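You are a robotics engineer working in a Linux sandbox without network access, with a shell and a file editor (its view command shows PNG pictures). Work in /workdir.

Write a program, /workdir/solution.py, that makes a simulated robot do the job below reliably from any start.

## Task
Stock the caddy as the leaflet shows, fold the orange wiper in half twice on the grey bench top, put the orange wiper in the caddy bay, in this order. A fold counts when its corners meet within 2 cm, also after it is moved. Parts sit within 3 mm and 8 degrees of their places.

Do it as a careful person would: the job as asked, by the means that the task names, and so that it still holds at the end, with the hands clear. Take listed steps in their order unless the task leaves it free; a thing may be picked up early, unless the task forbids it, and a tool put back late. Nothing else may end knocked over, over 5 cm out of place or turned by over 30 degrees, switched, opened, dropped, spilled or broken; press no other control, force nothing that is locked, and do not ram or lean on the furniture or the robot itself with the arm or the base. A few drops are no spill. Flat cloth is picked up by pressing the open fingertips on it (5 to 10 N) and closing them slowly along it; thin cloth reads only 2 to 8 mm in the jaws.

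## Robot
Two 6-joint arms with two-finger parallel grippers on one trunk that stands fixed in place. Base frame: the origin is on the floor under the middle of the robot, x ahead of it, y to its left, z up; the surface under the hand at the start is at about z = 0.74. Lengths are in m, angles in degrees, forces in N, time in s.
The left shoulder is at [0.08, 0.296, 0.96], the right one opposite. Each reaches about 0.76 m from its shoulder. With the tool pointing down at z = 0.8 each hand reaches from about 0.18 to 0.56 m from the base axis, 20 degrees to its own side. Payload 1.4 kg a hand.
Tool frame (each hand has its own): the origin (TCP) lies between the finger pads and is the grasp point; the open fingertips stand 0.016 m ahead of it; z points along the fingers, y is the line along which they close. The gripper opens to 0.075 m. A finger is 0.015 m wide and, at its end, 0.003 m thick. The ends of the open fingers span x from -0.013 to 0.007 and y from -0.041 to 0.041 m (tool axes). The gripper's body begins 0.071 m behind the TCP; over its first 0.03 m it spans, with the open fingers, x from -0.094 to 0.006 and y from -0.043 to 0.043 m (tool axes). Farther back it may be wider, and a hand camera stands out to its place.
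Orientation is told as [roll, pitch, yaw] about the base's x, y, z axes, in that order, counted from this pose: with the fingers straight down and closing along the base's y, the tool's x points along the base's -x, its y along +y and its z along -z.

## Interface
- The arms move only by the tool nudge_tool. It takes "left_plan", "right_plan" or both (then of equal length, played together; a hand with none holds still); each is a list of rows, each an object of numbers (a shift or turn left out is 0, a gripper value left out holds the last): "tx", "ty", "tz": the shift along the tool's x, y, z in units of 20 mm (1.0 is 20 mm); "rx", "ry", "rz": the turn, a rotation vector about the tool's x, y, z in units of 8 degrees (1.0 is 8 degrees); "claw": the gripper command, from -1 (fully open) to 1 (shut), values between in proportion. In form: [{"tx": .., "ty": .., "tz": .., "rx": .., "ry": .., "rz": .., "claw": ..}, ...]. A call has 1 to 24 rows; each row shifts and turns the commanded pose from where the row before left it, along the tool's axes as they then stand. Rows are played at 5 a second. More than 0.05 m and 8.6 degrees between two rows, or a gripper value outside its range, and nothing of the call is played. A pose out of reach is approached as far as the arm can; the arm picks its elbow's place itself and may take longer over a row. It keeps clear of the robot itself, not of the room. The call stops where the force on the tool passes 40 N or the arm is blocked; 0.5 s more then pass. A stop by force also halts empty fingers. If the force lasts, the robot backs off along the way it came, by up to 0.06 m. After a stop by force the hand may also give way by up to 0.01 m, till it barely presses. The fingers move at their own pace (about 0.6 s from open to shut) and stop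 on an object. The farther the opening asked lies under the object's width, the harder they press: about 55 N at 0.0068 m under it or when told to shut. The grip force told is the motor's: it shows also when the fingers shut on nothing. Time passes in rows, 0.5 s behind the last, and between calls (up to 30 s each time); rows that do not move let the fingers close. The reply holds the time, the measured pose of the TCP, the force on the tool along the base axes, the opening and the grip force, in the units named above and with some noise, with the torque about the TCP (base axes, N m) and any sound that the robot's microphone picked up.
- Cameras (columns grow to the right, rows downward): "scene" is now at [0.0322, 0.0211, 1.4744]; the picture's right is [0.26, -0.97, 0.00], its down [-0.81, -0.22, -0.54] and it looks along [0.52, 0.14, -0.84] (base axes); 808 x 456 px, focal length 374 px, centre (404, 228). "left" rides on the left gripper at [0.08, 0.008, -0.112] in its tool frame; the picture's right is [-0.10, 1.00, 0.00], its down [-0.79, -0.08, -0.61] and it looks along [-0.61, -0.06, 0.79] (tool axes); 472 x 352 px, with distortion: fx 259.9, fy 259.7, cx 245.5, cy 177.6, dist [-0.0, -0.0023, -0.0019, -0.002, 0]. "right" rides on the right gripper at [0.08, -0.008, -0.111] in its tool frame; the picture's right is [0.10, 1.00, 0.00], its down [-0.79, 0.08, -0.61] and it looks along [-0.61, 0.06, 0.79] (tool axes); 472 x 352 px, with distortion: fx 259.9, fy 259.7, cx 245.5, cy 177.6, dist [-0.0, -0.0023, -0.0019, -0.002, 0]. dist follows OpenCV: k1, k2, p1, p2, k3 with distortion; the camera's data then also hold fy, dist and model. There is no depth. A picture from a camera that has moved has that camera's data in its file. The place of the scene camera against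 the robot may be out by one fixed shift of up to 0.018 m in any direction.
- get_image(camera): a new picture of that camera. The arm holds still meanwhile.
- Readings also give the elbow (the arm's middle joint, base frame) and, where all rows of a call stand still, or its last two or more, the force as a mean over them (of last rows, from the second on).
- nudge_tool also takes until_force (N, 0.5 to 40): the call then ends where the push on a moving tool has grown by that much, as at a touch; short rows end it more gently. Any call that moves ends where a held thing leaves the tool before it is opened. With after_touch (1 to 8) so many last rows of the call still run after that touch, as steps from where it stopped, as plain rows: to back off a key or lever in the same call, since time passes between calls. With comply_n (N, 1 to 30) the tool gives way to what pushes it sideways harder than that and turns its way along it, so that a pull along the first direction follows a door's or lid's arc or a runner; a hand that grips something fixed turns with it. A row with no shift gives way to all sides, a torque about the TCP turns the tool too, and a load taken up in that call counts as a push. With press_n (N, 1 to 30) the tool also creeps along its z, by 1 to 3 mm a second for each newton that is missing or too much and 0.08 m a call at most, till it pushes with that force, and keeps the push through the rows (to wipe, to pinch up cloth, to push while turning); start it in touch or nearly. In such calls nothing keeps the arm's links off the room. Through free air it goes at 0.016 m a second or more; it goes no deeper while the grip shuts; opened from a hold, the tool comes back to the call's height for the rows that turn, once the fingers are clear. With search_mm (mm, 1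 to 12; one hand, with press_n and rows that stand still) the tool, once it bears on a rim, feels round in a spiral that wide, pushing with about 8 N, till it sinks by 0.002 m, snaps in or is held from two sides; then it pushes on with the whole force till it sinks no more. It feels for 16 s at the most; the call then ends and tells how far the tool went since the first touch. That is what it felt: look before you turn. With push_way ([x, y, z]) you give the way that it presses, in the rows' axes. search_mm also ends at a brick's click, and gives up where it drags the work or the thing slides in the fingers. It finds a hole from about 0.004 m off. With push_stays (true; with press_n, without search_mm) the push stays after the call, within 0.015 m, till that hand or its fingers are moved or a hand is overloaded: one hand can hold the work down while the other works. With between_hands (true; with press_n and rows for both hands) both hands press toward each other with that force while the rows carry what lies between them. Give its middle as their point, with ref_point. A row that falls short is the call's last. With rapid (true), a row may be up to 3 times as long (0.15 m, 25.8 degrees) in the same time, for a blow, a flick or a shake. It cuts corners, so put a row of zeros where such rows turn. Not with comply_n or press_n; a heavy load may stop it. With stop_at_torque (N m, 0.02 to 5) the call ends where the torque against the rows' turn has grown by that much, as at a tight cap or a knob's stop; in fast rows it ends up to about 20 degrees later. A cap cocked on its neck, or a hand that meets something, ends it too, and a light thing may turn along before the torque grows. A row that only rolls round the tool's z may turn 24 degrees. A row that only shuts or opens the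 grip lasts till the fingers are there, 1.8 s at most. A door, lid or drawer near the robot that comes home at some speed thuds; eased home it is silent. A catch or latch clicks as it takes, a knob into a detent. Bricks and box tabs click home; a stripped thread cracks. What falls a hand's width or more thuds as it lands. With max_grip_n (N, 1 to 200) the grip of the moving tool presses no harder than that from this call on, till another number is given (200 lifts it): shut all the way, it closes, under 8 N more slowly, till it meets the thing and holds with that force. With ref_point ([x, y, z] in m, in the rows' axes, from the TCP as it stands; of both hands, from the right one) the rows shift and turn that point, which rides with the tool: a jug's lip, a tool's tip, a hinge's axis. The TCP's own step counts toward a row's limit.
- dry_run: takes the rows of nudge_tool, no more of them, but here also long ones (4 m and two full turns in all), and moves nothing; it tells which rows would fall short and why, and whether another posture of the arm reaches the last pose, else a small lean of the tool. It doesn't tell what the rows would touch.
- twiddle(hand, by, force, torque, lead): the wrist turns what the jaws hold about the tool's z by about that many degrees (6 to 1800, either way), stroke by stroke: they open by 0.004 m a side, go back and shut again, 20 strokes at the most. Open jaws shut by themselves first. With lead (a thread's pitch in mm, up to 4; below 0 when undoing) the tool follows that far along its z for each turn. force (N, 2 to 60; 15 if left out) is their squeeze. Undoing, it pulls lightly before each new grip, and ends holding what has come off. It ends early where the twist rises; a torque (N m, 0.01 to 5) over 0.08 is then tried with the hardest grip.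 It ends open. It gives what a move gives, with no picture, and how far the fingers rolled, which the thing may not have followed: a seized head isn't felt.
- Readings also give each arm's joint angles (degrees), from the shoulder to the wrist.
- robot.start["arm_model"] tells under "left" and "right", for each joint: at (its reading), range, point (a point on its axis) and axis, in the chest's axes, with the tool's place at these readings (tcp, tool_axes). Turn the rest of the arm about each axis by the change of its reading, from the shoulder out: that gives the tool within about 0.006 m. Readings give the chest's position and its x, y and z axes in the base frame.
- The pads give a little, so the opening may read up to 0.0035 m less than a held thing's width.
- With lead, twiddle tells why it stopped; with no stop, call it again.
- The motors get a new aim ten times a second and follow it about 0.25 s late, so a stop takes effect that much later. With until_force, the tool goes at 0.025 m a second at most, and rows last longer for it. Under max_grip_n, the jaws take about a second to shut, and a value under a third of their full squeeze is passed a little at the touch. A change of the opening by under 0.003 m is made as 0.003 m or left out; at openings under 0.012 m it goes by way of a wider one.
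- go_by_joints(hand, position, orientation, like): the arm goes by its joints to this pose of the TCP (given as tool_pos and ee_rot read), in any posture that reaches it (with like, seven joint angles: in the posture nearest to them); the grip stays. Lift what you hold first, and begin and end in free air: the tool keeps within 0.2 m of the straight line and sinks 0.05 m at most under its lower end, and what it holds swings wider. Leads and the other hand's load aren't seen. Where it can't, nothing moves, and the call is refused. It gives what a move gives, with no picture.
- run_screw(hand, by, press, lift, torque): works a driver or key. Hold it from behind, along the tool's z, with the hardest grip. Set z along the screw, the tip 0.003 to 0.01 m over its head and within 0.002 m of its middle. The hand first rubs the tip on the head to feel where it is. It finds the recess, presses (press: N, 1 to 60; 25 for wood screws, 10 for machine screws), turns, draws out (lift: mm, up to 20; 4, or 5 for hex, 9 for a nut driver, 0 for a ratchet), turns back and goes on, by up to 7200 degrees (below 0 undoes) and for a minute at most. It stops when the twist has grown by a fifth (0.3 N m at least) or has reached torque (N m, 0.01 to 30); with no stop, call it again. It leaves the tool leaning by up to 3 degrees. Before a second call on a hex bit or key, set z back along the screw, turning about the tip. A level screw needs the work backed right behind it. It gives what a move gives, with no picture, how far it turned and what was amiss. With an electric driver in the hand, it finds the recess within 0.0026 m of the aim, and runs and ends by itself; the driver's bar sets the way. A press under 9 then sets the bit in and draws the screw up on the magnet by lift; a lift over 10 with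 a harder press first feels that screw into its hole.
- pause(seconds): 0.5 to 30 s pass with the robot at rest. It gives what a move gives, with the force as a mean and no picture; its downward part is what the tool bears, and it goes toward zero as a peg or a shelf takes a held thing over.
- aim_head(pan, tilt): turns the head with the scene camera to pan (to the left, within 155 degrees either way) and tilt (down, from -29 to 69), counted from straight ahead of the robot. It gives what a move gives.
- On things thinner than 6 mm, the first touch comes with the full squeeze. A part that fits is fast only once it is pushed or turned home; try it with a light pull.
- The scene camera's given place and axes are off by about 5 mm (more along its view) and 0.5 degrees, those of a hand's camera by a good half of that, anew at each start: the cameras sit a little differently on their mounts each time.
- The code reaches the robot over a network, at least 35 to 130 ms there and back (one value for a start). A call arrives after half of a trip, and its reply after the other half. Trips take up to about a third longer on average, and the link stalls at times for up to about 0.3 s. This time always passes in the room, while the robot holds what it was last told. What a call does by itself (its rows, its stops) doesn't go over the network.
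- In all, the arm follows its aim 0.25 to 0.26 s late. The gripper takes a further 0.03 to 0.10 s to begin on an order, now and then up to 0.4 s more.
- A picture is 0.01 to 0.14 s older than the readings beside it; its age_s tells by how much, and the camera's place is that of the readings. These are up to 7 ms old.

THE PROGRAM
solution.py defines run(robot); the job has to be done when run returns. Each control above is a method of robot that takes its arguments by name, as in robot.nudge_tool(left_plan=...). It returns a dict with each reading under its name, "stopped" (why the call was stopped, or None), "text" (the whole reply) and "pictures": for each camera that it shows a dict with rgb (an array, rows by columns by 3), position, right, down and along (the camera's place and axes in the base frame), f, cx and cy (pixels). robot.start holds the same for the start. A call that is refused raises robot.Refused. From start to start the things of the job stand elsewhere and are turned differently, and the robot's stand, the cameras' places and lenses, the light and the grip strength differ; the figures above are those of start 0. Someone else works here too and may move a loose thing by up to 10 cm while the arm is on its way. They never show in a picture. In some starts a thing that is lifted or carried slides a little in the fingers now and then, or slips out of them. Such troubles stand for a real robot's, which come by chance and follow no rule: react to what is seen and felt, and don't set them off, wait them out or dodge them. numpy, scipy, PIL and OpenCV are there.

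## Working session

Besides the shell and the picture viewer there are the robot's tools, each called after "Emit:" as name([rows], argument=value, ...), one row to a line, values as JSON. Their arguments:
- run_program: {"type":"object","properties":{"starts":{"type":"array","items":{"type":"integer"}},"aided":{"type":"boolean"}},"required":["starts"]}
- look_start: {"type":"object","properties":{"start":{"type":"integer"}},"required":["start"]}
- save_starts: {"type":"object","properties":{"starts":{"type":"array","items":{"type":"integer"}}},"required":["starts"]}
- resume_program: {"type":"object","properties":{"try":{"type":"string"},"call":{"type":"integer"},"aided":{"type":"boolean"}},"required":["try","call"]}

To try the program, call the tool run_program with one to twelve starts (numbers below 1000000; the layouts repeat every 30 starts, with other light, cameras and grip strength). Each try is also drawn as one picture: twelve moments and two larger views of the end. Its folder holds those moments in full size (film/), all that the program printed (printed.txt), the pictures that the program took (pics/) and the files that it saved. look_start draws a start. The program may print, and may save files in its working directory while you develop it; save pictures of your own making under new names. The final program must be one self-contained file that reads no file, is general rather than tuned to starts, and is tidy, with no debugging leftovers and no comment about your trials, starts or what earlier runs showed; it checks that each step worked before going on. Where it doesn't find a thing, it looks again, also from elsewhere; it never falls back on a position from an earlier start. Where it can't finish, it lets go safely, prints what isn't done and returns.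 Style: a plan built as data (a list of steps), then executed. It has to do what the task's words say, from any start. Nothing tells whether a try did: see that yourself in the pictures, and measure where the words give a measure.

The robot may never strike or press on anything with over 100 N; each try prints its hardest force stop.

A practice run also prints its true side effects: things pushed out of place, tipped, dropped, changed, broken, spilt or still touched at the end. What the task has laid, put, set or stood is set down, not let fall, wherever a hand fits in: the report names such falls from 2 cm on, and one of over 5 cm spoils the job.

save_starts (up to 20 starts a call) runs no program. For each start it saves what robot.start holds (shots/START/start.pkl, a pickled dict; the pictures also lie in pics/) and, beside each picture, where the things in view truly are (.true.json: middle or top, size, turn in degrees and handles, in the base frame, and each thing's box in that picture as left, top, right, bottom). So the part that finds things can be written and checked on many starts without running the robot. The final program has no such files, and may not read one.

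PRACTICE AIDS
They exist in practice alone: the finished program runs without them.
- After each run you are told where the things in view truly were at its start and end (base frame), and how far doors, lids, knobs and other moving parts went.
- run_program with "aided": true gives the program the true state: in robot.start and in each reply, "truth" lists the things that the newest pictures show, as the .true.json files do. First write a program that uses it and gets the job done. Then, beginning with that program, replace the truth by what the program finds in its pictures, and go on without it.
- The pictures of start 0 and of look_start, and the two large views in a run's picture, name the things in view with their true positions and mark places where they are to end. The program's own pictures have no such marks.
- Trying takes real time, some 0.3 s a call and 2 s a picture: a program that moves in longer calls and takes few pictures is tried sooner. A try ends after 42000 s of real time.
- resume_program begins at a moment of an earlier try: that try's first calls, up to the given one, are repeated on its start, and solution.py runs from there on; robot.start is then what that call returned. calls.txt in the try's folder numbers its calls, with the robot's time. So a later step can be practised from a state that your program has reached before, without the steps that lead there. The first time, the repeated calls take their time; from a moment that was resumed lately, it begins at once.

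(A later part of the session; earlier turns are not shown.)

```bash
cd /workdir/dev; cat src/62_handling.py; cat src/90_run.py; cat ed.py
```

```text
# ---------------------------------------------------------------- handling the wiper

PLEAT_OPENING = 0.040
SHUT = 0.0
MOST_ROLL = 0.3
# Openings of the jaws: empty, the least with a good hold, the most with one ply, with two and with any cloth.
EMPTY, THINNEST, ONE_PLY, TWO_PLIES, THICKEST = 0.0002, 0.0008, 0.0031, 0.0062, 0.018


@dataclass
class Pinch:
    """A grip on flat cloth: the place between the open fingertips and the way from the first to the second.

    Fingertips that stand on the cloth draw its top ply into a pleat; on the bench astride a corner they
    gather all plies. The hand moves by drift while its fingers close. facing, if given,
    tells which way round the hand has to stand. The second fingertip stands higher than the first by rise.
    """

    place: np.ndarray
    way: np.ndarray
    opening: float = PLEAT_OPENING
    drift: np.ndarray = field(default_factory=lambda: np.zeros(3))
    facing: np.ndarray = None
    cost: float = 0.0
    rise: float = 0.0
    weight: float = 7.0

    def at(self, opening):
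        return self.place + self.drift * max(1 - opening / self.opening, 0)

    def moved(self, motion):
        turn = motion[:3, :3]
        return replace(self, place=carry(motion, self.place), way=turn @ self.way, drift=turn @ self.drift,
                       facing=None if self.facing is None else turn @ self.facing)


@dataclass
class Hold:
    """A pinch and the hand's heading and lean for it."""

    pinch: Pinch
    heading: float
    lean: float
    cost: float = 0.0

    @property
    def axes(self):
        return tool_axes(self.heading, self.lean)

    def pose(self, opening=FULL_OPENING):
        span = np.clip(opening + 0.003, 0.016, self.pinch.opening)
        roll = np.cross(self.pinch.way, UP) * min(self.pinch.rise / span, MOST_ROLL)
        return at_tip(self.pinch.at(opening), Rotation.from_rotvec(roll).as_matrix() @ self.axes)

    def moved(self, motion):
        return replace(self, pinch=self.pinch.moved(motion), heading=self.heading + heading_of(motion[:3, 0]))


def tips(rig, hands=SIDE):
    return {hand: tip_of(rig.arms[hand].pose) for hand in hands}


def holds_for(room, hand, pinch):
    """The ways in which a hand can take a pinch, each with the arm's balls there."""
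    holds = [Hold(replace(pinch, facing=level(heading)), heading, lean, pinch.cost + (lean / 25) ** 2)
             for heading in wrapped(heading_of(pinch.way) + np.array([-90, 90])) for lean in range(-20, 56, 5)
             if pinch.facing is None or pinch.facing @ level(heading) > -1e-6]
    poses = np.array([[hold.pose(), hold.pose(0), shifted(hold.pose(), 0.04 * UP)] for hold in holds])
    points, axes = poses[..., :3, 3], poses[..., :3, :3]
    fits = room.arms[hand].reaches(points, axes, 0.012, 5).all(1)
    twists = wrapped(heading_of(axes[..., 1]) - 90 - heading_of(points - arm_root(hand)))
    balls = [arm_balls(hand, points[:, k], axes[:, k], pinch.opening * (k != 1)) for k in range(poses.shape[1])]
    costs = crowding(np.min([room.clearance(each) for each in balls], 0), 0.015) + ((twists / 70) ** 4).max(1)
    return [(replace(holds[k], cost=holds[k].cost + costs[k]), [(middles[k], radii) for middles, radii in balls])
            for k in np.flatnonzero(fits & (costs < 100))]


def best_holds(room, pinches, idle=None):
    """The cheapest holds, out of several pinches for each hand, that keep the arms apart; and their cost.

    idle holds the balls of an arm that stays where it is.
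    """
    options = [[option for pinch in some for option in holds_for(room, hand, pinch)] for hand, some in pinches.items()]
    choices = [(sum(hold.cost for hold, _ in each), *zip(*each)) for each in product(*options)]
    best, least = None, 200
    for cost, holds, balls in sorted(choices, key=lambda choice: choice[0]):
        if cost < least:
            cost += crowding(min(map(balls_apart, balls[0], repeat(idle) if idle else balls[1])) - 0.012, 0.025)
        if cost < least:
            best, least = dict(zip(pinches, holds)), cost
    return best, least


def choose_holds(room, pinches, idle=None):
    holds, cost = best_holds(room, pinches, idle)
    if holds is None:
        raise Trouble("the hands cannot take the wiper where it lies")
    dbg('chosen', round(cost, 1), [(round(h.heading), h.lean, h.pinch.place[:2]) for h in holds.values()])  #dbg
    return holds


def hover_over(rig, room, holds, height, opening=None):
    travel(rig, room, {hand: shifted(hold.pose(), height * UP) for hand, hold in holds.items()},
           jaws={hand: opening or hold.pinch.opening for hand, hold in holds.items()})


def touch_down(rig, poses, weights):
    """Bring fingertips straight down until they press with their weights; returns how far off they are."""
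    rig.settle({hand: shifted(pose, 0.009 * UP) for hand, pose in poses.items()}, within=0.002, step=0.02)
    rig.press({hand: [shifted(pose, z * UP) for z in (0.006, 0.003, 0.001, 0, 0)] for hand, pose in poses.items()},
              {hand: [-share * weights[hand] * UP for share in (0, 0, 0, 0.5, 1)] for hand in poses})
    misses = {hand: tips(rig)[hand] - tip_of(pose) for hand, pose in poses.items()}
    dbg('touch', {hand: (np.round(1e3 * misses[hand], 1), rig.arms[hand].force) for hand in poses})  #dbg
    return {hand: np.clip(miss, (-0.01, -0.01, -0.004), (0.01, 0.01, 0.03)) for hand, miss in misses.items()}


def lift_off(rig, weights, height=0.025, opening=None):
    """Take the weights off the fingertips before they rise, so that they do not skid."""
    rises, shares = (0, 0, 0.003, 0.01, height), (0.6, 0.2, 0, 0, 0)
    rig.press({hand: [shifted(rig.arms[hand].pose, rise * UP) for rise in rises] for hand in weights},
              {hand: [-share * weight * UP for share in shares] for hand, weight in weights.items()},
              None if opening is None else dict.fromkeys(weights, [opening] * len(rises)))


def pinch_up(rig, holds):
    """Press the fingertips on the cloth, close them along it and lift; returns the holds that caught it, as they came about."""
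    weights = {hand: hold.pinch.weight for hand, hold in holds.items()}
    misses = touch_down(rig, {hand: hold.pose() for hand, hold in holds.items()}, weights)
    for until, push in ((0.014, 3.3), (SHUT, 1.6)):
        for _ in range(3):
            count = int(max(max(rig.arms[hand].opening for hand in holds) - until, 0) / 0.0036) + 1
            openings = {hand: line(rig.arms[hand].opening, until, count) for hand in holds}
            ways = {hand: [shifted(hold.pose(each), misses[hand]) if hold.pinch.drift.any() else hold.pose() for each in openings[hand]]
                    for hand, hold in holds.items()}
            forces = {hand: [push * unit(hold.pinch.drift) - weights[hand] * UP] * count for hand, hold in holds.items()}
            if not rig.press(ways, forces, openings):
                break
    lift_off(rig, weights, opening=SHUT)
    [rig.look(hand) for hand in holds]; W('closed')  #dbg
    dbg('closed', [rig.arms[hand].opening for hand in holds])  #dbg
    return {hand: hold.moved(pose_of(at_height(misses[hand], 0))) for hand, hold in holds.items()
            if THINNEST <= rig.arms[hand].opening < THICKEST}


def close_on(rig, holds):
    caught = pinch_up(rig, holds)
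    if len(caught) < len(holds):
        raise Trouble("the fingers did not catch the wiper")
    return caught


def lead_wiper(rig, room, tracks, ends, shares=None, step=0.025, **options):
    """Lead fingertips along equally long lists of points while the hands turn toward end axes."""
    wishes = {}
    for hand, track in tracks.items():
        start = rig.arms[hand].pose
        end = at_tip(track[-1], ends[hand])
        shares = line(0, 1, len(track)) if shares is None else shares
        wishes[hand] = [at_tip(point, turning(hand, start, end, share)) for point, share in zip(track, shares)]
    follow(rig, room, wishes, step=step, **options)
    if any(rig.arms[hand].opening < EMPTY for hand in tracks):
        raise Trouble("the wiper slipped out of the fingers")


def line(start, end, count):
    return np.linspace(start, end, count + 1)[1:]


def carry_wiper(rig, room, tops, axes, **options):
    """Lift the held cloth and bring the fingertips to their tops, turning it on the way."""
    starts = tips(rig, tops)
    first, last = (np.mean(list(each.values()), 0) for each in (starts, tops))
    shares = line(0, 1, 10)
    late, early = np.clip(1.6 * shares - 0.6, 0, 1), np.minimum(2 * shares, 1)
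    across, up = (late, early) if last[2] > first[2] + 0.05 else (shares, shares**3)
    middles = first + (last - first) * np.c_[across, across, up]
    tracks = {}
    for hand in tops:
        out, goal = starts[hand] - first, tops[hand] - last
        turns = heading_of(out) + wrapped(heading_of(goal) - heading_of(out)) * across
        spans = line(np.linalg.norm(out[:2]), np.linalg.norm(goal[:2]), len(shares))
        tracks[hand] = middles + level(turns) * spans[:, None] + shares[:, None] * goal[2] * UP
    lead_wiper(rig, room, tracks, axes, across, step=0.03, rest=3, **options)


def span_of(rig):
    return np.linalg.norm(np.subtract(*tips(rig).values()))


def park(rig, room, hands=SIDE):
    away = [hand for hand in hands if gap(rig.arms[hand].pose, park_pose(hand))[0] > 0.05]
    if away:
        travel(rig, room, {hand: park_pose(hand) for hand in away})


def look_over(rig, room):
    """The wiper's outline with the hands out of the way; where it does not show, the head looks round."""
    park(rig, room)
    outline = None
    for pan in (0, -25, 25):
        if pan:
            rig.take(rig.robot.aim_head(pan=pan, tilt=HEAD_TILT))
        with suppress(Trouble):
            outline = Outline(rig.look("scene"))
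            break
    if pan:
        rig.take(rig.robot.aim_head(pan=0, tilt=HEAD_TILT))
    if outline is None:
        raise Trouble("the wiper is not found")
    dbg_survey(outline)  #dbg
    if not pan and (room.floor(outline.points) == BENCH_Z).all():
        follow_caddy(rig, room, outline.view)
    return outline


def let_go(rig, room, hands=SIDE):
    """Bring held cloth down well within the bench's edge, open the hands and take them out of the way."""
    holding = {hand: tip for hand, tip in tips(rig, hands).items() if rig.arms[hand].opening < THICKEST and tip[2] > WIPER_Z + 0.035}
    with suppress(Trouble):
        if holding:
            inward = max(room.front + 0.15 - min(tip[0] for tip in holding.values()), 0) * level(0)
            tracks = {hand: [tip + inward / 2, *line(tip + inward, at_height(tip + inward, WIPER_Z + 0.02), 4)] for hand, tip in holding.items()}
            lead_wiper(rig, room, tracks, {hand: rig.arms[hand].pose[:3, :3] for hand in holding})
    rig.shift(dict.fromkeys(hands, 0.003 * UP), jaws=dict.fromkeys(hands, PLEAT_OPENING), rest=2)
    park(rig, room, hands)


# ---------------------------------------------------------------- the job


# The time on the robot's clock from which on a failed step is not tried again, and the same for a vital one.
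PATIENCE = {False: 5000, True: 6000}


@dataclass
class Step:
    """A step of the job: how it is done, how its result is checked, and how the robot gets clear after trouble.

    A step that has spoilt the work goes back to the one named by back_to. When its tries or the
    time are used up, the job goes on without it, unless it is vital.
    """

    name: str
    do: Callable
    check: Callable
    recover: Callable
    tries: int
    back_to: str = None
    vital: bool = False


def wiper_step(name, do, check, tries, **options):
    def act(rig, room):
        outline, room.wiper = room.wiper or look_over(rig, room), None
        do(rig, room, outline)

    def verify(rig, room):
        room.wiper = look_over(rig, room)
        return check(rig, room, room.wiper)

    return Step(name, act, verify, let_go, tries, **options)


def make_plan():
    spreading = "spread the wiper out"
    stocking = [Step(f"put the {kind.name} into its socket", partial(stock, kind), partial(is_seated, kind), regain_parts, tries=6) for kind in KINDS]
    return [
        Step("find the parts", survey_room, lambda rig, room: not missing_kinds(room), regain_parts, tries=2),
        *stocking,
        Step("see that the caddy is stocked", survey_room, is_stocked, regain_parts, tries=3, back_to=stocking[0].name),
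        Step("free the hands", free_hands, lambda rig, room: not room.held, regain_parts, tries=3),
        wiper_step(spreading, spread_wiper, lies_flat, tries=90, vital=True),
        wiper_step("fold the wiper in half", fold_first, lies_halved, tries=20, back_to=spreading, vital=True),
        wiper_step("smooth the first fold", smooth_corners, halves_match, tries=20, back_to=spreading),
        wiper_step("fold the wiper in half again", fold_second, lies_stacked, tries=12, back_to=spreading, vital=True),
        wiper_step("smooth the second fold", smooth_stack, quarters_match, tries=12, back_to=spreading),
        wiper_step("put the wiper into the bay", stow_wiper, lies_in_bay, tries=12, back_to=spreading, vital=True),
        wiper_step("smooth the wiper in the bay", smooth_corners, rests_in_bay, tries=12, back_to=spreading),
    ]


def attempt(action, rig, room):
    """What an action gives, or the trouble that it ran into."""
    try:
        return action(rig, room)
    except (Trouble, rig.robot.Refused, ValueError) as trouble:
        dbg_trouble(trouble)  #dbg
        print(f"Trouble: {trouble}")
        return Trouble(trouble)


def holds_good(step, rig, room):
    result = attempt(step.check, rig, room)
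    return bool(result) and not isinstance(result, Trouble)


def execute(plan, rig, room):
    """Go through the plan, checking each step and repeating what has failed; tells the steps that are not done."""
    names, failures, undone, index = [step.name for step in plan], Counter(), set(), 0
    while index < len(plan):
        step = plan[index]
        dbg_step(step, rig, room)  #dbg
        outcome = attempt(step.do, rig, room)
        if isinstance(outcome, Trouble):
            attempt(step.recover, rig, room)
        elif holds_good(step, rig, room):
            dbg_result(step, room, True)  #dbg
            undone.discard(step.name)
            index += 1
            continue
        dbg_result(step, room, False)  #dbg
        failures[step.name] += 1
        undone.add(step.name)
        if failures[step.name] >= step.tries or rig.time > PATIENCE[step.vital]:
            if step.vital:
                return [name for name in names if name in undone or name in names[index:]]
            index += 1
        elif step.back_to and not (isinstance(outcome, Trouble) and failures[step.name] % 3 and holds_good(plan[index - 1], rig, room)):
            index = names.index(step.back_to)
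    return [name for name in names if name in undone]


def get_bearings(rig, _=None):
    """Find the caddy and the room, and fit the arms and the scene camera to them."""
    rig.swing({hand: park_pose(hand) for hand in SIDE})
    rig.take(rig.robot.aim_head(pan=0, tilt=HEAD_TILT))
    view = rig.look("scene")
    room = find_room(view, rig.arms)
    caddy = calibrate(rig, room)
    _D.caddy = caddy  #dbg
    view = rig.look("scene")
    rig.scene_error = fit_scene_camera(view, caddy, find_room(view, rig.arms).caddy)
    dbg_save("cal", sig=start_sig(rig.robot), caddy=caddy, arms={h: (a.errors, a.camera_error) for h, a in rig.arms.items()}, scene=rig.scene_error)  #dbg
    return replace(find_room(rig.look("scene"), rig.arms), caddy=caddy)


def run(robot):
    rig, plan = Rig(robot), make_plan()
    undone = [step.name for step in plan]
    for _ in range(3):
        room = attempt(get_bearings, rig, None)
        if not isinstance(room, Trouble):
            undone = execute(plan, rig, room)
            attempt(free_hands, rig, room)
            break
    print("Not done: " + "; ".join(undone) if undone else "The job is done.")
def sub(f,a,b,n=1):
    f='src/'+f if '/' not in f else f
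    s=open(f).read(); assert a in s,(f,a); open(f,'w').write(s.replace(a,b) if n==0 else s.replace(a,b,n))
def between(f,a,b,new):
    f='src/'+f if '/' not in f else f
    s=open(f).read(); i=s.index(a); j=s.index(b,i) if b else len(s); open(f,'w').write(s[:i]+new+s[j:])
W,H,S,F,R,ST,SV='60_wiper.py','62_handling.py','64_spreading.py','66_folding.py','90_run.py','50_stocking.py','45_survey.py'
```

```bash
cd /workdir/dev; cat src/60_wiper.py; cat src/64_spreading.py
```

```text
# ---------------------------------------------------------------- seeing the wiper

WIPER_SIDE = 0.292
WIPER_Z = BENCH_Z + 0.002
WIPER_CHART = Chart((0.10, -0.85), (0.90, 0.40), 0.001)


def wiper_cover(view):
    """For each pixel the share that the wiper takes up. The bench's wooden edge is of a like colour, but narrow and paler."""
    red, green, blue = np.moveaxis(view.smooth + 5, -1, 0)
    richness = (green / blue - 1) * ((red > 2.0 * blue) & (red > 1.45 * green))
    broad = ndimage.uniform_filter(richness, 19) > 0.42
    if broad.sum() < 50:
        raise Trouble("the wiper is not seen")
    orange = ndimage.binary_opening(richness > max(0.27, 0.35 * np.median(richness[broad])), np.ones((4, 4)))
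    core = ndimage.binary_propagation(broad & orange, mask=orange)
    warm = view.rgb[..., 1] - view.rgb[..., 2]
    usual = blurred(warm * core, 4) / np.maximum(blurred(core, 4), 1e-6)
    usual = np.where(ndimage.binary_dilation(core, iterations=12), usual, np.inf)
    return np.where(core, 1, np.clip(warm / np.maximum(usual, 0.5 * np.median(warm[broad])), 0, 1)).astype(np.float32)


@dataclass
class Corner:
    """Where two straight stretches of an outline meet: their directions from there, their lengths."""

    point: np.ndarray
    ways: np.ndarray
    lengths: np.ndarray
    blunt: float
    index: int

    @property
    def angle(self):
        return np.degrees(np.arccos(self.ways[0] @ self.ways[1]))


def line_through(points):
    """The middle and direction of the line that fits points, and their greatest distance from it."""
    offsets = points - points.mean(0)
    way = np.linalg.svd(offsets, full_matrices=False)[2][0]
    return points.mean(0), way * np.sign(way @ offsets[-1]), np.abs(np.cross(offsets, way)[:, 2]).max()


def crossing(a, a_way, b, b_way):
    return a + a_way * np.cross(b - a, b_way)[2] / np.cross(a_way, b_way)[2]


class Outline:
    """The wiper's outline as if it all lay at one height, counter-clockwise from above.

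    With near, it is the outline of the piece that shows most around that point.
    """

    def __init__(self, view, near=None, z=WIPER_Z):
        self.view, pixels = view, view.project(WIPER_CHART.points(z))
        self.seen = ~cover(view, grow=3, arms=False)(WIPER_CHART.points(z))
        mask = (view.sample(pixels, blurred(wiper_cover(view), 0.5)) > 0.5) & self.seen
        around = True if near is None else np.linalg.norm(WIPER_CHART.points(near[2]) - near, axis=-1) < 0.07
        self.mask = ndimage.binary_fill_holes(largest_patch(mask, around))
        if self.mask.sum() < 1000:
            raise Trouble("the wiper is not on the bench")
        border = cv2.findContours(self.mask.astype(np.uint8), cv2.RETR_EXTERNAL, cv2.CHAIN_APPROX_NONE)[0][0]
        places = ndimage.gaussian_filter1d(WIPER_CHART.place(border[:, 0, ::-1]), 1.5, axis=0, mode="wrap")
        run = np.cumsum(np.linalg.norm(places - np.roll(places, 1, 0), axis=1))
        even = np.arange(0, run[-1], 0.001)
        self.points = np.c_[np.stack([np.interp(even, run, each) for each in places.T], 1), np.full(len(even), z)]
        self.sure = WIPER_CHART.read(ndimage.minimum_filter(self.seen, 7), self.points) > 0.5
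        self.sure &= ~cover(view)(self.points)
        self.area = self.mask.sum() * WIPER_CHART.cell**2
        self.middle = at_height(WIPER_CHART.place(np.argwhere(self.mask).mean(0)), z)

    def farthest(self, heading):
        return self.points[(self.points @ level(heading)).argmax()]

    def inward_at(self, tip):
        """The heading from a tip of the outline into the cloth."""
        gaps = np.linalg.norm(self.points - tip, axis=1)
        return heading_of(self.points[gaps < gaps.min() + 0.03].mean(0) - tip)

    @cached_property
    def depth(self):
        return ndimage.distance_transform_edt(self.mask) * WIPER_CHART.cell

    @cached_property
    def has_flap(self):
        """Whether the far part of the folded cloth shows the sharp edge of a ply that is turned back."""
        places = WIPER_CHART.points(self.middle[2])
        shade = np.log(self.view.sample(self.view.project(places))[..., 0] + 20)
        steps = np.hypot(*(ndimage.gaussian_filter(shade, 1, order) - ndimage.gaussian_filter(shade, 2, order) for order in ((1, 0), (0, 1))))
        inner = (self.depth > min(0.025, self.depth.max() / 2)) & (places[..., 0] > self.middle[0] - 0.025)
        dbg('ST flap', round(100 * float(np.percentile(steps[inner], 95)), 2))  #dbg
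        return np.percentile(steps[inner], 95) > 0.0078

    @cached_property
    def corners(self):
        before, after = (unit(np.roll(self.points, shift, 0) - self.points) for shift in (20, -20))
        bend = np.degrees(np.arctan2(np.cross(-before, after)[:, 2], -(before * after).sum(1)))
        corners = []
        for index in np.flatnonzero((bend == ndimage.maximum_filter1d(bend, 41, mode="wrap")) & (bend > 45)):
            sides = [(index + way * np.arange(8, 320)) % len(bend) for way in (1, -1)]
            if not all(self.sure[side[5:22]].all() for side in sides):
                continue
            lengths = [max(n for n in range(20, 313, 4) if n == 20 or line_through(self.points[side[:n]])[2] < 0.004)
                       for side in sides]
            (a, a_way, _), (b, b_way, _) = (line_through(self.points[side[:min(n, 50)]]) for side, n in zip(sides, lengths))
            point = crossing(a, a_way, b, b_way)
            corners.append(Corner(point, np.array([a_way, b_way]), (np.array(lengths) + 8) / 1000,
                                  np.linalg.norm(self.points - point, axis=1).min(), index))
        return corners

    @cached_property
    def frame(self):
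        """The corners of the four straight lines that fit best, counter-clockwise."""
        corners = np.c_[cv2.boxPoints(cv2.minAreaRect(self.points[:, :2].astype(np.float32))), [self.middle[2]] * 4]
        corners = corners[np.argsort(heading_of(corners - self.middle))]
        for reach in (0.04, 0.015, 0.008):
            lines = []
            for start, side in zip(corners, np.roll(corners, -1, 0) - corners):
                share = (self.points - start) @ side / (side @ side)
                near = (np.abs(share - 0.5) < 0.42) & (np.abs(np.cross(self.points - start, unit(side))[:, 2]) < reach)
                lines.append(line_through(self.points[near])[:2] if near.sum() > 20 else (start, unit(side)))
            corners = np.array([crossing(*lines[k - 1], *lines[k]) for k in range(4)])
        return corners

    def misfit(self, length, width):
        """By how much the outline departs from a rectangle of this size."""
        sides = np.roll(self.frame, -1, 0) - self.frame
        lengths = np.linalg.norm(sides, axis=1)
        outside = np.cross(self.points[:, None] - self.frame, unit(sides))[..., 2].max(1)
        skew = abs(unit(sides[0] - sides[2]) @ (sides[1] - sides[3])) / 2
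        dbg('misfit', lengths, round(outside.max(), 4), round(outside.min(), 4), round(skew, 4))  #dbg
        return max(min(np.abs(lengths - np.roll([length, width] * 2, k)).max() for k in (0, 1)),
                   outside.max(), -outside.min() / 2, skew / 2)


PLY_CHART = Chart((-0.03, -0.03), (0.09, 0.07), 0.00075)
# The steps in shade that mark a ply's edge, where it is straight and where it is wavy.
STRAIGHT_STEP, WAVY_STEP = 0.008, 0.018
# Along a ply's edge: the cost of a cell without a mark, the worth of one on the outline, the cost of a bend, the weight of the next cell.
UNMARKED, ON_RIM, BEND, FADING = 0.65, 0.13, 0.08, 0.99


def edge_filter(angle):
    """A filter for sharp steps in shade across a line at an angle to the rows."""
    along, across = np.tensordot(turn_about_z(angle)[:2, :2], np.mgrid[-7:8, -7:8][::-1], 1)
    narrow, wide = (across * np.exp(-((across / width) ** 2 + (along / 2) ** 2) / 2) for width in (0.8, 1.6))
    return narrow / (narrow * across).sum() - wide / (wide * across).sum()


def ply_marks(shade):
    """How surely each cell lies on a step from shade to light that runs roughly along the rows."""
    slope = ndimage.gaussian_filter(shade, (1.1, 3.0), order=(1, 0))
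    straight = (slope - ndimage.median_filter(slope, (9, 1))) / STRAIGHT_STEP
    wavy = np.max([cv2.filter2D(shade.copy(), -1, edge_filter(angle)) for angle in range(-40, 41, 20)], 0) / WAVY_STEP
    return np.maximum(np.clip(straight, 0, 0.88), np.clip(wavy, 0, 1))


def best_runs(gains):
    """For each cell the most that can be gained on a fairly straight way from there to the last column."""
    runs = gains.copy()
    for column in reversed(range(gains.shape[1] - 1)):
        ahead = FADING * runs[:, column + 1]
        runs[:, column] += np.maximum(ahead, ndimage.maximum_filter1d(ahead, 3) - BEND)
    return runs


def ply_corners(view, corner, ways):
    """The top ply's corner near a corner of the folded wiper, and the outline's tips toward either edge.

    ways are the directions of the two edges from that corner. The top ply's edges run
    along the outline, or within it as sharp steps from shade to light.
    """
    offsets = PLY_CHART.points(0)[..., :2]
    places = corner + offsets @ ways
    pixels, hidden = view.project(places), cover(view, grow=3, arms=False)(places)
    cloth = largest_patch(ndimage.binary_fill_holes(view.sample(pixels, blurred(wiper_cover(view), 0.5)) > 0.5) & ~hidden)
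    if cloth.sum() < 1500:
        raise Trouble("the wiper's corner is not seen")
    depth, shade = ndimage.distance_transform_edt(cloth | hidden), np.log(view.sample(pixels)[..., 0] + 20)
    scores = np.zeros(cloth.shape)
    for turned in (np.asarray, np.transpose):
        within, on_rim = ply_marks(turned(shade)) - UNMARKED, ON_RIM - 0.02 * (turned(depth) - 1)
        scores += turned(best_runs(np.select([turned(hidden), turned(depth) > 3.5, turned(depth) > 0], [0, within, on_rim], -1)))
    tips = [(offsets[cloth] @ shares).argmin() for shares in ([1, 0.4], [0.4, 1])]
    return places[cloth][[scores[cloth].argmax(), *tips]]


# ---------------------------------------------------------------- spreading the wiper out

SIDE_GAP = 0.04
TIP_DEPTH = 0.019
DIAGONAL = WIPER_SIDE * np.sqrt(2)
# Ways of fingertips that lay cloth out, from hanging free to lying: the distance to go and the height, in lengths of the cloth.
LONG_WAY = [(1.22, 1.1), (1.02, 0.93), (0.79, 0.78), (0.53, 0.53), (0.27, 0.27)]


def working_corner(room):
    """Where the near left corner of the wiper is to lie: beside the caddy, in reach of both hands."""
    return np.array([max(room.front + 0.015, 0.275), min(room.caddy[1, 3] - CADDY_HALF[1] - SIDE_GAP, 0), WIPER_Z])


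def pleats_near(room, outline, tip, inset=0.011):
    """For some directions the pleat nearest to a tip that has both fingertips on the cloth."""
    places = Chart(tip - 0.1, tip + 0.1, 0.002).points(WIPER_Z).reshape(-1, 3)
    places[:, 0] = np.maximum(places[:, 0], max(room.front + 0.012, 0.262))
    pinches = []
    for way in level(outline.inward_at(tip) + np.arange(-75, 90, 30)):
        draw = way * PLEAT_OPENING / 2
        inside = np.minimum(*(WIPER_CHART.read(outline.depth, places + side * draw) for side in (-1, 1)))
        costs = np.linalg.norm(places - tip, axis=1) + 5 * np.maximum(inset - inside, 0)
        pinches.append(Pinch(places[costs.argmin()], way, drift=draw, cost=costs.min() / 0.01))
    return pinches


def gathers_near(room, outline, tip):
    """For some directions the pinch that stands astride a tip and pushes its edges together."""
    offsets = outline.points[np.linalg.norm(outline.points - tip, axis=1) < 0.03] - tip
    pinches = []
    for turn, facing in product((0, -15, 15, -30, 30), (1, -1)):
        ahead, across = level(outline.inward_at(tip) + turn + np.array([0, 90]))
        depth = TIP_DEPTH - 0.004 * facing
        sides = offsets[offsets @ ahead < depth + 0.002] @ across
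        place = at_height(tip + (depth - 0.008) * ahead + across * (sides.min() + sides.max()) / 2, BENCH_Z)
        pinches.append(Pinch(place, across, max(np.ptp(sides), 0.02) + 0.016, 0.008 * ahead, facing * ahead,
                             (turn / 12) ** 2, weight=4.5))
    return pinches


def take_tips(rig, room, outline, wanted, pinches_near):
    """Pinch tips of the outline where a look from close by shows them; tells the heading of the cloth from each hand's own."""
    idle = next((arm.balls for hand, arm in rig.arms.items() if hand not in wanted), None)
    pinches = {hand: pinches_near(room, outline, tip) for hand, tip in wanted.items()}
    holds = choose_holds(room, pinches, idle)
    hover_over(rig, room, holds, 0.06)
    for hand, tip in wanted.items():
        closer = Outline(rig.look(hand), holds[hand].pinch.place)
        near = np.linalg.norm(closer.points - tip, axis=1) < 0.035
        if not near.any():
            raise Trouble("the wiper is not where it was")
        nearest = np.flatnonzero(near)[(closer.points[near] @ level(outline.inward_at(tip))).argmin()]
        dbg('closer', hand, tip[:2], np.round(1e3 * (closer.points[nearest] - tip)[:2]), closer.sure[nearest])  #dbg
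        if closer.sure[nearest] and pinches_near is gathers_near:
            pinches[hand] = gathers_near(room, closer, closer.points[nearest])
        elif closer.sure[nearest]:
            pinches[hand] = [pinch.moved(pose_of(closer.points[nearest] - tip)) for pinch in pinches[hand]]
        pinches[hand] = [replace(pinch, facing=level(holds[hand].heading)) for pinch in pinches[hand]
                         if pinch.facing is None or pinch.facing @ level(holds[hand].heading) > 0]
    holds = choose_holds(room, pinches, idle)
    hover_over(rig, room, holds, 0.03)
    close_on(rig, holds)
    return {hand: outline.inward_at(tip) - holds[hand].heading for hand, tip in wanted.items()}


def take_one_ply(rig, room, hand, heading, choices):
    """Pinch the tip that points toward a heading; again and in other ways while that takes no ply or several."""
    for left, pinches_near in reversed(list(enumerate(reversed(choices)))):
        outline = Outline(rig.look("scene"))
        try:
            twists = take_tips(rig, room, outline, {hand: outline.farthest(heading)}, pinches_near)
            if rig.arms[hand].opening < ONE_PLY or not left:
                return twists
        except Trouble:
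            if not left:
                raise
        let_go(rig, room, [hand])


def track_to(end, heading, length, way):
    return np.array([at_height(end - length * back * level(heading), WIPER_Z + length * up) for back, up in way] + [end])


def stretch(rig):
    """Draw the hands apart until the cloth between them is taut."""
    gain = 1
    while gain > 0.011 and span_of(rig) < DIAGONAL - 0.03:
        before = span_of(rig)
        rig.shift({"right": 0.022 * level(-90)}, step=0.012)
        gain = span_of(rig) - before
        dbg('stretch', round(before, 3), round(gain, 3), [arm.force[1] for arm in rig.arms.values()], [arm.opening for arm in rig.arms.values()])  #dbg


def lay_out(rig, room, twists, end, heading, length):
    """Lift held cloth of a length until it hangs free and draw it out toward a heading, with the hands turned to let it trail.

    The left hand, or else the right one, comes down at the end; two hands keep the cloth taut between them.
    """
    track, both = track_to(end, heading, length, LONG_WAY), len(twists) == 2
    track[0, 2] = max(track[0, 2], WIPER_Z + 0.31)
    aside, axes = {"left": 0 * UP, "right": both * span_of(rig) * level(-90)}, {}
    for hand, twist in twists.items():
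        radials = heading_of(track + aside[hand] - arm_root(hand))
        trail, most = heading + 180 + 45 * both * SIDE[hand] * np.cos(np.radians(heading)), 100 - np.ptp(radials) / 2
        axes[hand] = tool_axes(radials.mean() + np.clip(wrapped(trail - twist - radials.mean()), -most, most), 0)
    carry_wiper(rig, room, {hand: track[0] + aside[hand] for hand in twists}, axes)
    if both:
        stretch(rig)
        aside["right"] = (span_of(rig) - 0.004) * level(-90)
    rig.look('scene'); W('hanging')  #dbg
    lead_wiper(rig, room, {hand: track[1:] + aside[hand] for hand in twists}, axes)


def unfold(rig, room, heading):
    """Open the cloth corner by corner: what trails behind when it is drawn out is one of its own corners."""
    start, length = working_corner(room) + 0.015 * UP, DIAGONAL - TIP_DEPTH
    for count in range(5):
        twists = take_one_ply(rig, room, "right", heading, (gathers_near, pleats_near))
        lay_out(rig, room, twists, start + [0.12, -0.07 - length, 0], -90, length - 0.02)
        offsets = Outline(rig.look("scene")).points - tips(rig)["right"]
        trailing = offsets[np.linalg.norm(offsets, axis=1).argmax()]
        heading = heading_of(trailing)
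        dbg('# drawn', np.linalg.norm(trailing)); W('drawn')  #dbg
        if np.linalg.norm(trailing) > length - 0.055 - 0.015 * count:
            break
        let_go(rig, room)
    else:
        raise Trouble("the wiper does not fall open")
    twists |= take_one_ply(rig, room, "left", heading, (gathers_near, pleats_near))
    lay_out(rig, room, twists, start + [0.02, -0.03, 0], 180, DIAGONAL / 2)
    let_go(rig, room, ["right"])
    rig.look('scene'); dbg('# triangle'); W('triangle')  #dbg
    twists |= take_one_ply(rig, room, "right", 0, [partial(pleats_near, inset=inset) for inset in (0.02, 0.04, 0.011)])
    lay_out(rig, room, twists, working_corner(room) + [0.29, -0.02, 0.02], 0, 0.255)
    let_go(rig, room)
    room.trailed = 180


def tip_cost(room, corner):
    """How little a tip of the outline promises to be one of the cloth's own corners."""
    return corner.blunt / 0.01 + abs(corner.angle - 90) / 20 + 0.03 / corner.lengths.min() + 5 * (corner.point[0] < room.front)


def fetch_back(rig, room, outline):
    """Take cloth that lies on the caddy, or where its tips cannot be had, to the free part of the bench."""
    places = outline.middle + np.r_[np.zeros((1, 3)), 0.04 * level(np.arange(0, 360, 60))] + 0.006 * UP
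    pleats = [Pinch(place, level(heading), cost=1e3 * np.sum((place - outline.middle) ** 2))
              for place in places[WIPER_CHART.read(outline.depth, places) > 0.015] for heading in range(0, 180, 30)]
    holds = choose_holds(room, {"right": pleats}, rig.arms["left"].balls)
    hover_over(rig, room, holds, 0.05)
    close_on(rig, holds)
    lay_out(rig, room, {"right": 90 - holds["right"].heading}, working_corner(room) + [0.12, -0.3, 0.015], -90, 0.22)
    let_go(rig, room)


def spread_wiper(rig, room, outline):
    """One go at getting the cloth flat, by the means that its outline and the goes so far suggest."""
    park(rig, room)
    room.trailed = None
    clean, goes = near_hem(outline), room.goes
    near = clean or Hem({hand: outline.farthest(180 - 50 * side) for hand, side in SIDE.items()})
    is_open = outline.area > 0.62 * WIPER_SIDE**2 and near.length > 0.19 and (len(goes) < 5 or "unfold" in goes[-5:])
    holds = is_open and hem_holds(room, near, partial(edge_gathers, inset=0 if clean else 0.008))
    if outline.middle[1] > room.caddy[1, 3] - CADDY_HALF[1] or not holds and goes[-4:] == ["unfold"] * 4:
        goes.append("fetch")
        fetch_back(rig, room, outline)
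    elif not goes and lies_halved(rig, room, outline, 0.045):
        goes.append("reopen")
        reopen(rig, room, outline)
    elif holds and clean and goes[-2:] != ["draw back"] * 2:
        goes.append("draw back")
        draw_back(rig, room, near, holds)
    elif holds:
        goes.append("turn over")
        turn_over(rig, room, near, holds)
    else:
        best = min(outline.corners, key=lambda corner: tip_cost(room, corner), default=None)
        goes.append("unfold")
        unfold(rig, room, heading_of(best.point - outline.middle) if goes[:-1] and best else -125)
```

```bash
cd /workdir/dev; python3 full.py 3 0.7 215_start17:49,50,51,52,53 215_start29:56,57,58,59,60 2>&1 | tail -3; cat B.sh; cat plan.py | head -80; cat X2.sh; cat x10.py
```

```text
#!/bin/bash
# B.sh template 'args' [start] [lib]
cd /workdir/dev; (cat ${4:-loop.py}; sed "s/ARGS/$2/" $1) > cur.py; python3 build.py cur.py ${3:-25}
real_run=run
def layout_of(robot):
    return _CAL.get(start_sig(robot),{}).get('start')
def run(robot):
    n=layout_of(robot); parts,_D.until=ARGS
    with suppress(TimeUp):
        if n is None: _D.until+=100; return real_run(robot)
        rig,caddy=dev_setup(robot); plan=make_plan()
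        if n in parts: room=replace(find_room(rig.look('scene'),rig.arms),caddy=caddy)
        else: room=dev_room(caddy,rig.arms); plan=plan[-7:]
        while True:
            dbg('DONE',execute(plan,rig,room)); plan=plan[-7:]
#!/bin/bash
# X2.sh template RUN call [args]
cd /workdir/dev; cat xlib.py $1 > tmpl.py; python3 X.py tmpl.py "${4:-None}" $2 $3
def run(robot):
    rig,room=begin(robot,IDS); plan=make_plan()
    for k in ARGS:
        step=plan[k]; dbg_step(step,rig,room); step.do(rig,room); dbg('ST RESULT',_D.tag,step.check(rig,room))
```

View /workdir/view/v.png

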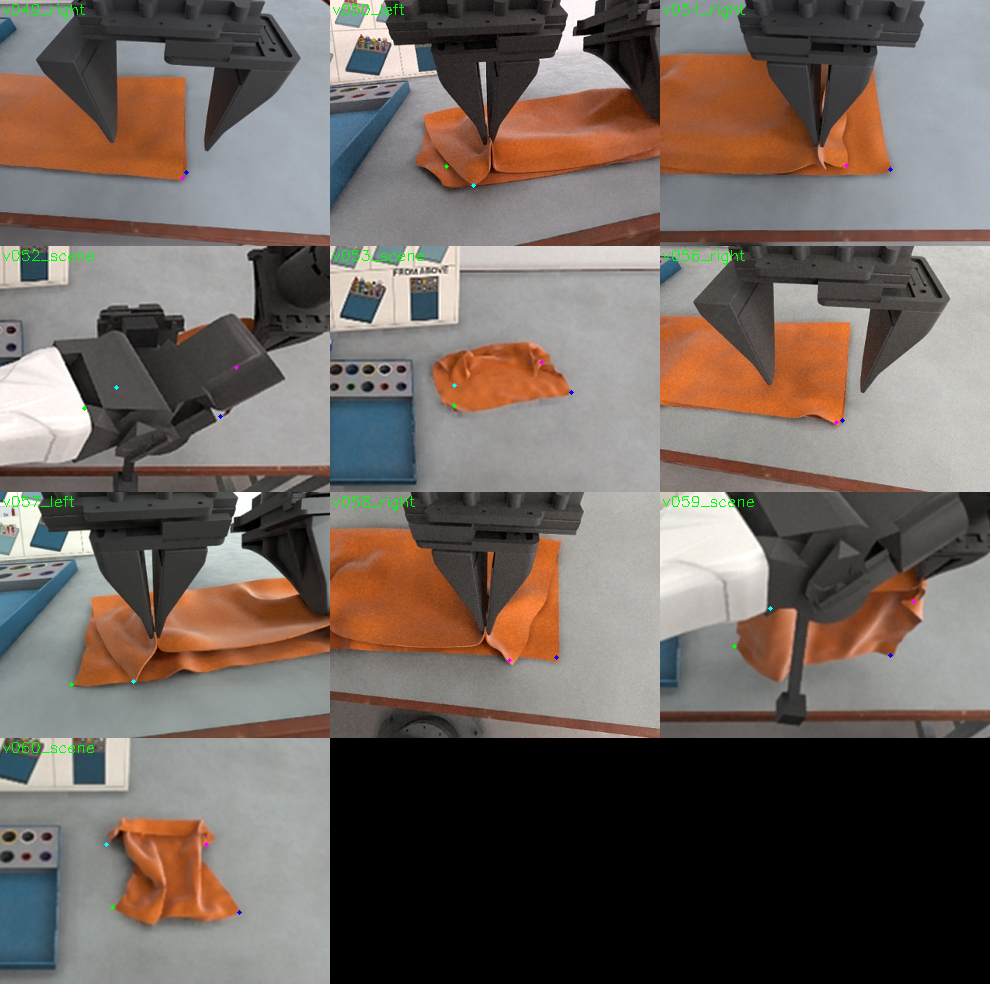

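```bash
cd /workdir/dev; ls /workdir | head -30; d=$(ls -d /workdir/*/*215_start3* 2>/dev/null | head -1); echo $d; cat T.sh; cat fb.py; grep -n "def dbg_plies" -A22 *.py | head -60
```

```text
dev
pics
runs
shots
solution.py
start0
view
/workdir/runs/215_start3
#!/bin/bash
R=$(ls -d /workdir/runs/*_start* | tail -1); [ -n "$1" ] && R=/workdir/runs/$1; grep -a "ST \|PLIES\|TROUBLE\|Error\|line \|closed \[\|CRASH" $R/log.txt | grep -av "wiper closed" | sed 's/^\[[0-9]*s c\([0-9]*\) t[0-9.]*\] \(ST \)\?/c\1 /' | cut -c1-${2:-120}
import sys,re,glob,numpy as np,subprocess
from lib import *
import lib; lib.dbg=lambda *a:None
from multiprocessing import Pool
items=[]
for run in sys.argv[1:]:
    t=subprocess.run(['python3','cy.py',run],capture_output=True,text=True).stdout
    for m in re.finditer(r'== (\d+) c\d+ v(\d+) a\d+\n +fold1 . v(\d+) .*\n +iron1 (.) v(\d+) L (\S+) R (\S+)',t):
        R=f'../runs/{run}_start{m[1]}'; log=open(R+'/log.txt').read(); i=re.search(rf'# spread [\d.]+ view {m[2]}\n',log).end(); go=re.search(r'RESULT (\w+)',log[i:])[1]
        items.append((R,go[0],int(m[2]),int(m[3]),int(m[5]),m[4],eval(m[6]),eval(m[7])))
def f(it):
    R,go,a,b,c,ok,L,Rr=it; O=lambda n,z=WIPER_Z:Outline(load_view(glob.glob(f'{R}/v{n:03d}_*.pkl')[0]),z=z)
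    o=O(a); far,near=Hem.near(o,0),Hem.near(o); bl=lambda p:np.linalg.norm(o.points-p,axis=1).min()
    out=[]
    s=O(c,WIPER_Z+0.003); h=Hem.near(s); off=(s.points-h.middle)@np.c_[h.along,h.inward]
    for hand,e in(('left',L),('right',Rr)):
        t=-SIDE[hand]*off[:,0]; band=(t>h.length/2-0.07)&(t<h.length/2-0.02); dep=np.median(off[band&(off[:,1]>0.07),1])-np.median(off[band&(off[:,1]<0.07),1])
        out.append((e[0],f'{R[8:].replace("_start",":")}:{a} {hand[0]} {go} a{o.area/0.292**2:.3f} far{1e3*bl(far.corners[other(hand)]):.0f} nr{1e3*bl(near.corners[hand]):.0f} dep{1e3*dep:.0f} {e[:2]}'.replace(', ',',')))
    return out
r=sorted(sum(Pool(2).map(f,items),[])); print(*[x[1] for x in r],sep='\n')
dbg.py:95:def dbg_plies(hem,seen,outline):
dbg.py-96-    c=W('_'); n=_D.n-len(seen)
dbg.py-97-    dbg('PLIES',n,*[f'{h[0]} {fmt((s[1]-s[0])[:2])}{fmt((s[2]-s[0])[:2])}={1e3*pdist(s).max():.0f}' for h,s in seen.items()]); ST('look')
dbg.py-98-    dbg_save('plies',tag=_D.tag,hem=hem.corners,seen=seen,all=None if c is None or not hasattr(_D,'ids') else c[_D.ids],views={h:n+k for k,h in enumerate(seen)},scene=outline.view.n)
dbg.py-99-def dbg_behind(view,places):
dbg.py-100-    c=W('_'); dbg('BEHIND',view.n,round(float(view.sample(view.project(places), wiper_cover(view)).mean()),2),'' if c is None or not hasattr(_D,'ids') else np.round(1e3*(c[_D.ids,2]-BENCH_Z)))
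dbg.py-101-def dbg_flat():
dbg.py-102-    c=W('flat')
dbg.py-103-    if c is not None: order_corners(c)
dbg.py-104-def dbg_survey(o):
dbg.py-105-    dbg('#',_D.tag,round(o.area,4),'view',_D.n-1); FE('# '+_D.tag)
dbg.py-106-    if _D.tag!='spread': ST(_D.tag)
dbg.py-107-def dbg_trouble(e):
dbg.py-108-    import traceback
dbg.py-109-    dbg('TROUBLE',_D.tag,e)
dbg.py-110-    if not isinstance(e,Trouble): dbg('CRASH',traceback.format_exc())
dbg.py-111-_TAGS={'spread the wiper out':'spread','fold the wiper in half':'fold1','smooth the first fold':'iron1','fold the wiper in half again':'fold2','smooth the second fold':'iron2','put the wiper into the bay':'stow','smooth the wiper in the bay':'bay'}
dbg.py-112-from scipy.spatial.distance import pdist
dbg.py-113-class TimeUp(Exception): pass
dbg.py-114-def dbg_step(step,rig,room):
dbg.py-115-    _D.tag=_TAGS.get(step.name,step.name.replace('put the ','').replace(' into its socket','').replace(' ','_'))
dbg.py-116-    if _D.time>getattr(_D,'until',1e9) and (_D.tag=='spread' or _D.time>_D.until+250): raise TimeUp()
dbg.py-117-def dbg_result(step,room,ok):
--
lib.py:3164:def dbg_plies(hem,seen,outline):
lib.py-3165-    c=W('_'); n=_D.n-len(seen)
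lib.py-3166-    dbg('PLIES',n,*[f'{h[0]} {fmt((s[1]-s[0])[:2])}{fmt((s[2]-s[0])[:2])}={1e3*pdist(s).max():.0f}' for h,s in seen.items()]); ST('look')
lib.py-3167-    dbg_save('plies',tag=_D.tag,hem=hem.corners,seen=seen,all=None if c is None or not hasattr(_D,'ids') else c[_D.ids],views={h:n+k for k,h in enumerate(seen)},scene=outline.view.n)
lib.py-3168-def dbg_behind(view,places):
lib.py-3169-    c=W('_'); dbg('BEHIND',view.n,round(float(view.sample(view.project(places), wiper_cover(view)).mean()),2),'' if c is None or not hasattr(_D,'ids') else np.round(1e3*(c[_D.ids,2]-BENCH_Z)))
lib.py-3170-def dbg_flat():
lib.py-3171-    c=W('flat')
lib.py-3172-    if c is not None: order_corners(c)
lib.py-3173-def dbg_survey(o):
lib.py-3174-    dbg('#',_D.tag,round(o.area,4),'view',_D.n-1); FE('# '+_D.tag)
lib.py-3175-    if _D.tag!='spread': ST(_D.tag)
lib.py-3176-def dbg_trouble(e):
lib.py-3177-    import traceback
lib.py-3178-    dbg('TROUBLE',_D.tag,e)
lib.py-3179-    if not isinstance(e,Trouble): dbg('CRASH',traceback.format_exc())
lib.py-3180-_TAGS={'spread the wiper out':'spread','fold the wiper in half':'fold1','smooth the first fold':'iron1','fold the wiper in half again':'fold2','smooth the second fold':'iron2','put the wiper into the bay':'stow','smooth the wiper in the bay':'bay'}
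lib.py-3181-from scipy.spatial.distance import pdist
lib.py-3182-class TimeUp(Exception): pass
lib.py-3183-def dbg_step(step,rig,room):
lib.py-3184-    _D.tag=_TAGS.get(step.name,step.name.replace('put the ','').replace(' into its socket','').replace(' ','_'))
lib.py-3185-    if _D.time>getattr(_D,'until',1e9) and (_D.tag=='spread' or _D.time>_D.until+250): raise TimeUp()
lib.py-3186-def dbg_result(step,room,ok):
--
lib_old.py:3163:def dbg_plies(hem,seen,outline):
lib_old.py-3164-    c=W('_'); n=_D.n-len(seen)
lib_old.py-3165-    dbg('PLIES',n,*[f'{h[0]} {fmt((s[1]-s[0])[:2])}{fmt((s[2]-s[0])[:2])}={1e3*pdist(s).max():.0f}' for h,s in seen.items()]); ST('look')
lib_old.py-3166-    dbg_save('plies',tag=_D.tag,hem=hem.corners,seen=seen,all=None if c is None or not hasattr(_D,'ids') else c[_D.ids],views={h:n+k for k,h in enumerate(seen)},scene=outline.view.n)
lib_old.py-3167-def dbg_behind(view,places):
lib_old.py-3168-    c=W('_'); dbg('BEHIND',view.n,round(float(view.sample(view.project(places), wiper_cover(view)).mean()),2),'' if c is None or not hasattr(_D,'ids') else np.round(1e3*(c[_D.ids,2]-BENCH_Z)))
lib_old.py-3169-def dbg_flat():
lib_old.py-3170-    c=W('flat')
lib_old.py-3171-    if c is not None: order_corners(c)
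lib_old.py-3172-def dbg_survey(o):
lib_old.py-3173-    dbg('#',_D.tag,round(o.area,4),'view',_D.n-1); FE('# '+_D.tag)
lib_old.py-3174-    if _D.tag!='spread': ST(_D.tag)
```

```bash
cd /workdir/dev; cat > sz.py <<'EOF'
import sys,glob,pickle,numpy as np
from lib import *
import lib; lib.dbg=lambda *a:None
from multiprocessing import Pool
fs=[f for run in sys.argv[1:] for f in sorted(glob.glob(f'../runs/{run}_start*/*plies*.pkl'))]
items={}
for f in fs:
    d=pickle.load(open(f,'rb'))
    if d['tag'] in('iron2','bay') and d['all'] is not None and min(d['views'].values())==d['scene']+1:
        items[f]=d
def g(f):
    d=items[f]; R=f.rsplit('/',1)[0]; z=d['hem']['left'][2]
    o=Outline(load_view(glob.glob(f"{R}/v{d['scene']:03d}_*.pkl")[0]),z=z)
    h=Hem.near(o); off=(o.points-h.corners['right'])@h.ways('right').T
    w=lambda a,b:np.median(off[(off[:,0]>a)&(off[:,0]<b)&(off[:,1]>0.07),1])-np.median(off[(off[:,0]>a)&(off[:,0]<b)&(off[:,1]<0.07),1])
    dd=lambda a,b:np.median(off[(off[:,1]>a)&(off[:,1]<b)&(off[:,0]>0.07),0])-np.median(off[(off[:,1]>a)&(off[:,1]<b)&(off[:,0]<0.07),0])
    c=d['all']; rel=np.round(1e3*(c-h.corners['right'])@h.ways('right').T).astype(int)
    s=list(d['seen'].values())[0]
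    return (w(0.015,0.06),f"{R[8:].replace('_start',':')}:{d['scene']} {d['tag']} w{1e3*w(0.015,0.06):.0f} wfar{1e3*w(0.09,0.13):.0f} d{1e3*dd(0.015,0.06):.0f} seen{1e3*pdist(s).max():.0f} true{1e3*pdist(c).max():.0f} x{rel[:,0]} y{rel[:,1]}")
for _,l in sorted(Pool(2).map(g,items)): print(l)
EOF
ls ../runs/215_start3 | grep -v "^v" | head; python3 sz.py 211 215 2>&1 | tail -70
```

```text
calls.txt
film
film.png
log.txt
moves.txt
pics
printed.txt
s000_cal.pkl
s118_plies.pkl
s121_plies.pkl
211:22:85 iron2 w143 wfar145 d168 seen49 true46 x[ 7  4 13 43] y[21 18  0 -4]
215:20:101 bay w143 wfar142 d144 seen7 true15 x[ 3  6 11  7] y[-1  2 10  6]
215:14:165 iron2 w146 wfar146 d144 seen8 true16 x[5 2 1 7] y[15 12  8  6]
215:20:87 iron2 w147 wfar146 d155 seen10 true17 x[10  7  7 -1] y[ 6  6  5 13]
211:5:190 iron2 w148 wfar148 d177 seen59 true58 x[17  2 28 49] y[49 38 12  5]
211:11:155 iron2 w149 wfar152 d158 seen23 true58 x[-2 17 10 32] y[33 62  5  6]
215:25:138 iron2 w149 wfar147 d144 seen8 true27 x[22  5  2 12] y[19  7  3  2]
215:12:128 iron2 w149 wfar147 d161 seen18 true27 x[20 21  5  0] y[ 7  5 11 15]
211:2:122 bay w151 wfar146 d147 seen17 true23 x[16  2  7 -3] y[19  6  0 17]
211:2:114 iron2 w151 wfar150 d147 seen7 true25 x[17  1  1  6] y[26 11  7  7]
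215:14:182 bay w151 wfar148 d143 seen11 true13 x[ 3  1  3 -2] y[10  5  1 12]
211:8:95 iron2 w151 wfar148 d148 seen11 true20 x[ 3  2  7 11] y[21 25  7  8]
211:6:120 bay w151 wfar145 d151 seen29 true24 x[ 4  0 13 23] y[12 16 -3 20]
211:6:66 bay w151 wfar147 d156 seen16 true25 x[ 4  1 18 13] y[10 15 -4 12]
211:8:103 bay w153 wfar146 d144 seen12 true20 x[0 1 7 1] y[12 14  0 14]
211:10:50 bay w153 wfar142 d156 seen22 true29 x[-1 -2 20 24] y[18 17 -1 16]
215:26:156 iron2 w154 wfar158 d148 seen14 true36 x[ 6 -3  2  3] y[33 39  3 26]
211:8:167 iron2 w155 wfar151 d158 seen28 true40 x[ 5  0 22 17] y[35 37  3 20]
215:3:150 bay w157 wfar149 d145 seen10 true31 x[2 0 4 3] y[28 14 -3  9]
211:5:54 iron2 w157 wfar152 d160 seen46 true45 x[ 4  1 26 41] y[38 40  7 21]
211:6:58 iron2 w157 wfar151 d156 seen21 true35 x[ 2 -1 11  8] y[30 37  5 21]
211:9:62 iron2 w157 wfar165 d161 seen51 true129 x[-21 -19  -7  46] y[ 65  63   2 -46]
211:6:112 iron2 w159 wfar152 d155 seen26 true31 x[ 4 -1 11 21] y[29 36  8 36]
211:2:65 iron2 w161 wfar154 d149 seen32 true54 x[ 0  2 20 25] y[48 61 10 33]
215:3:138 iron2 w162 wfar162 d147 seen12 true36 x[10  5  6  1] y[37 29  3 15]
211:10:42 iron2 w162 wfar153 d150 seen26 true34 x[-5 -6  3 -1] y[35 33  3 30]
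215:10:82 iron2 w164 wfar166 d158 seen15 true67 x[62 16  7 14] y[45 47  8 20]
215:14:100 iron2 w176 wfar182 d143 seen15 true62 x[34 30  8  4] y[62 63  6 19]
```

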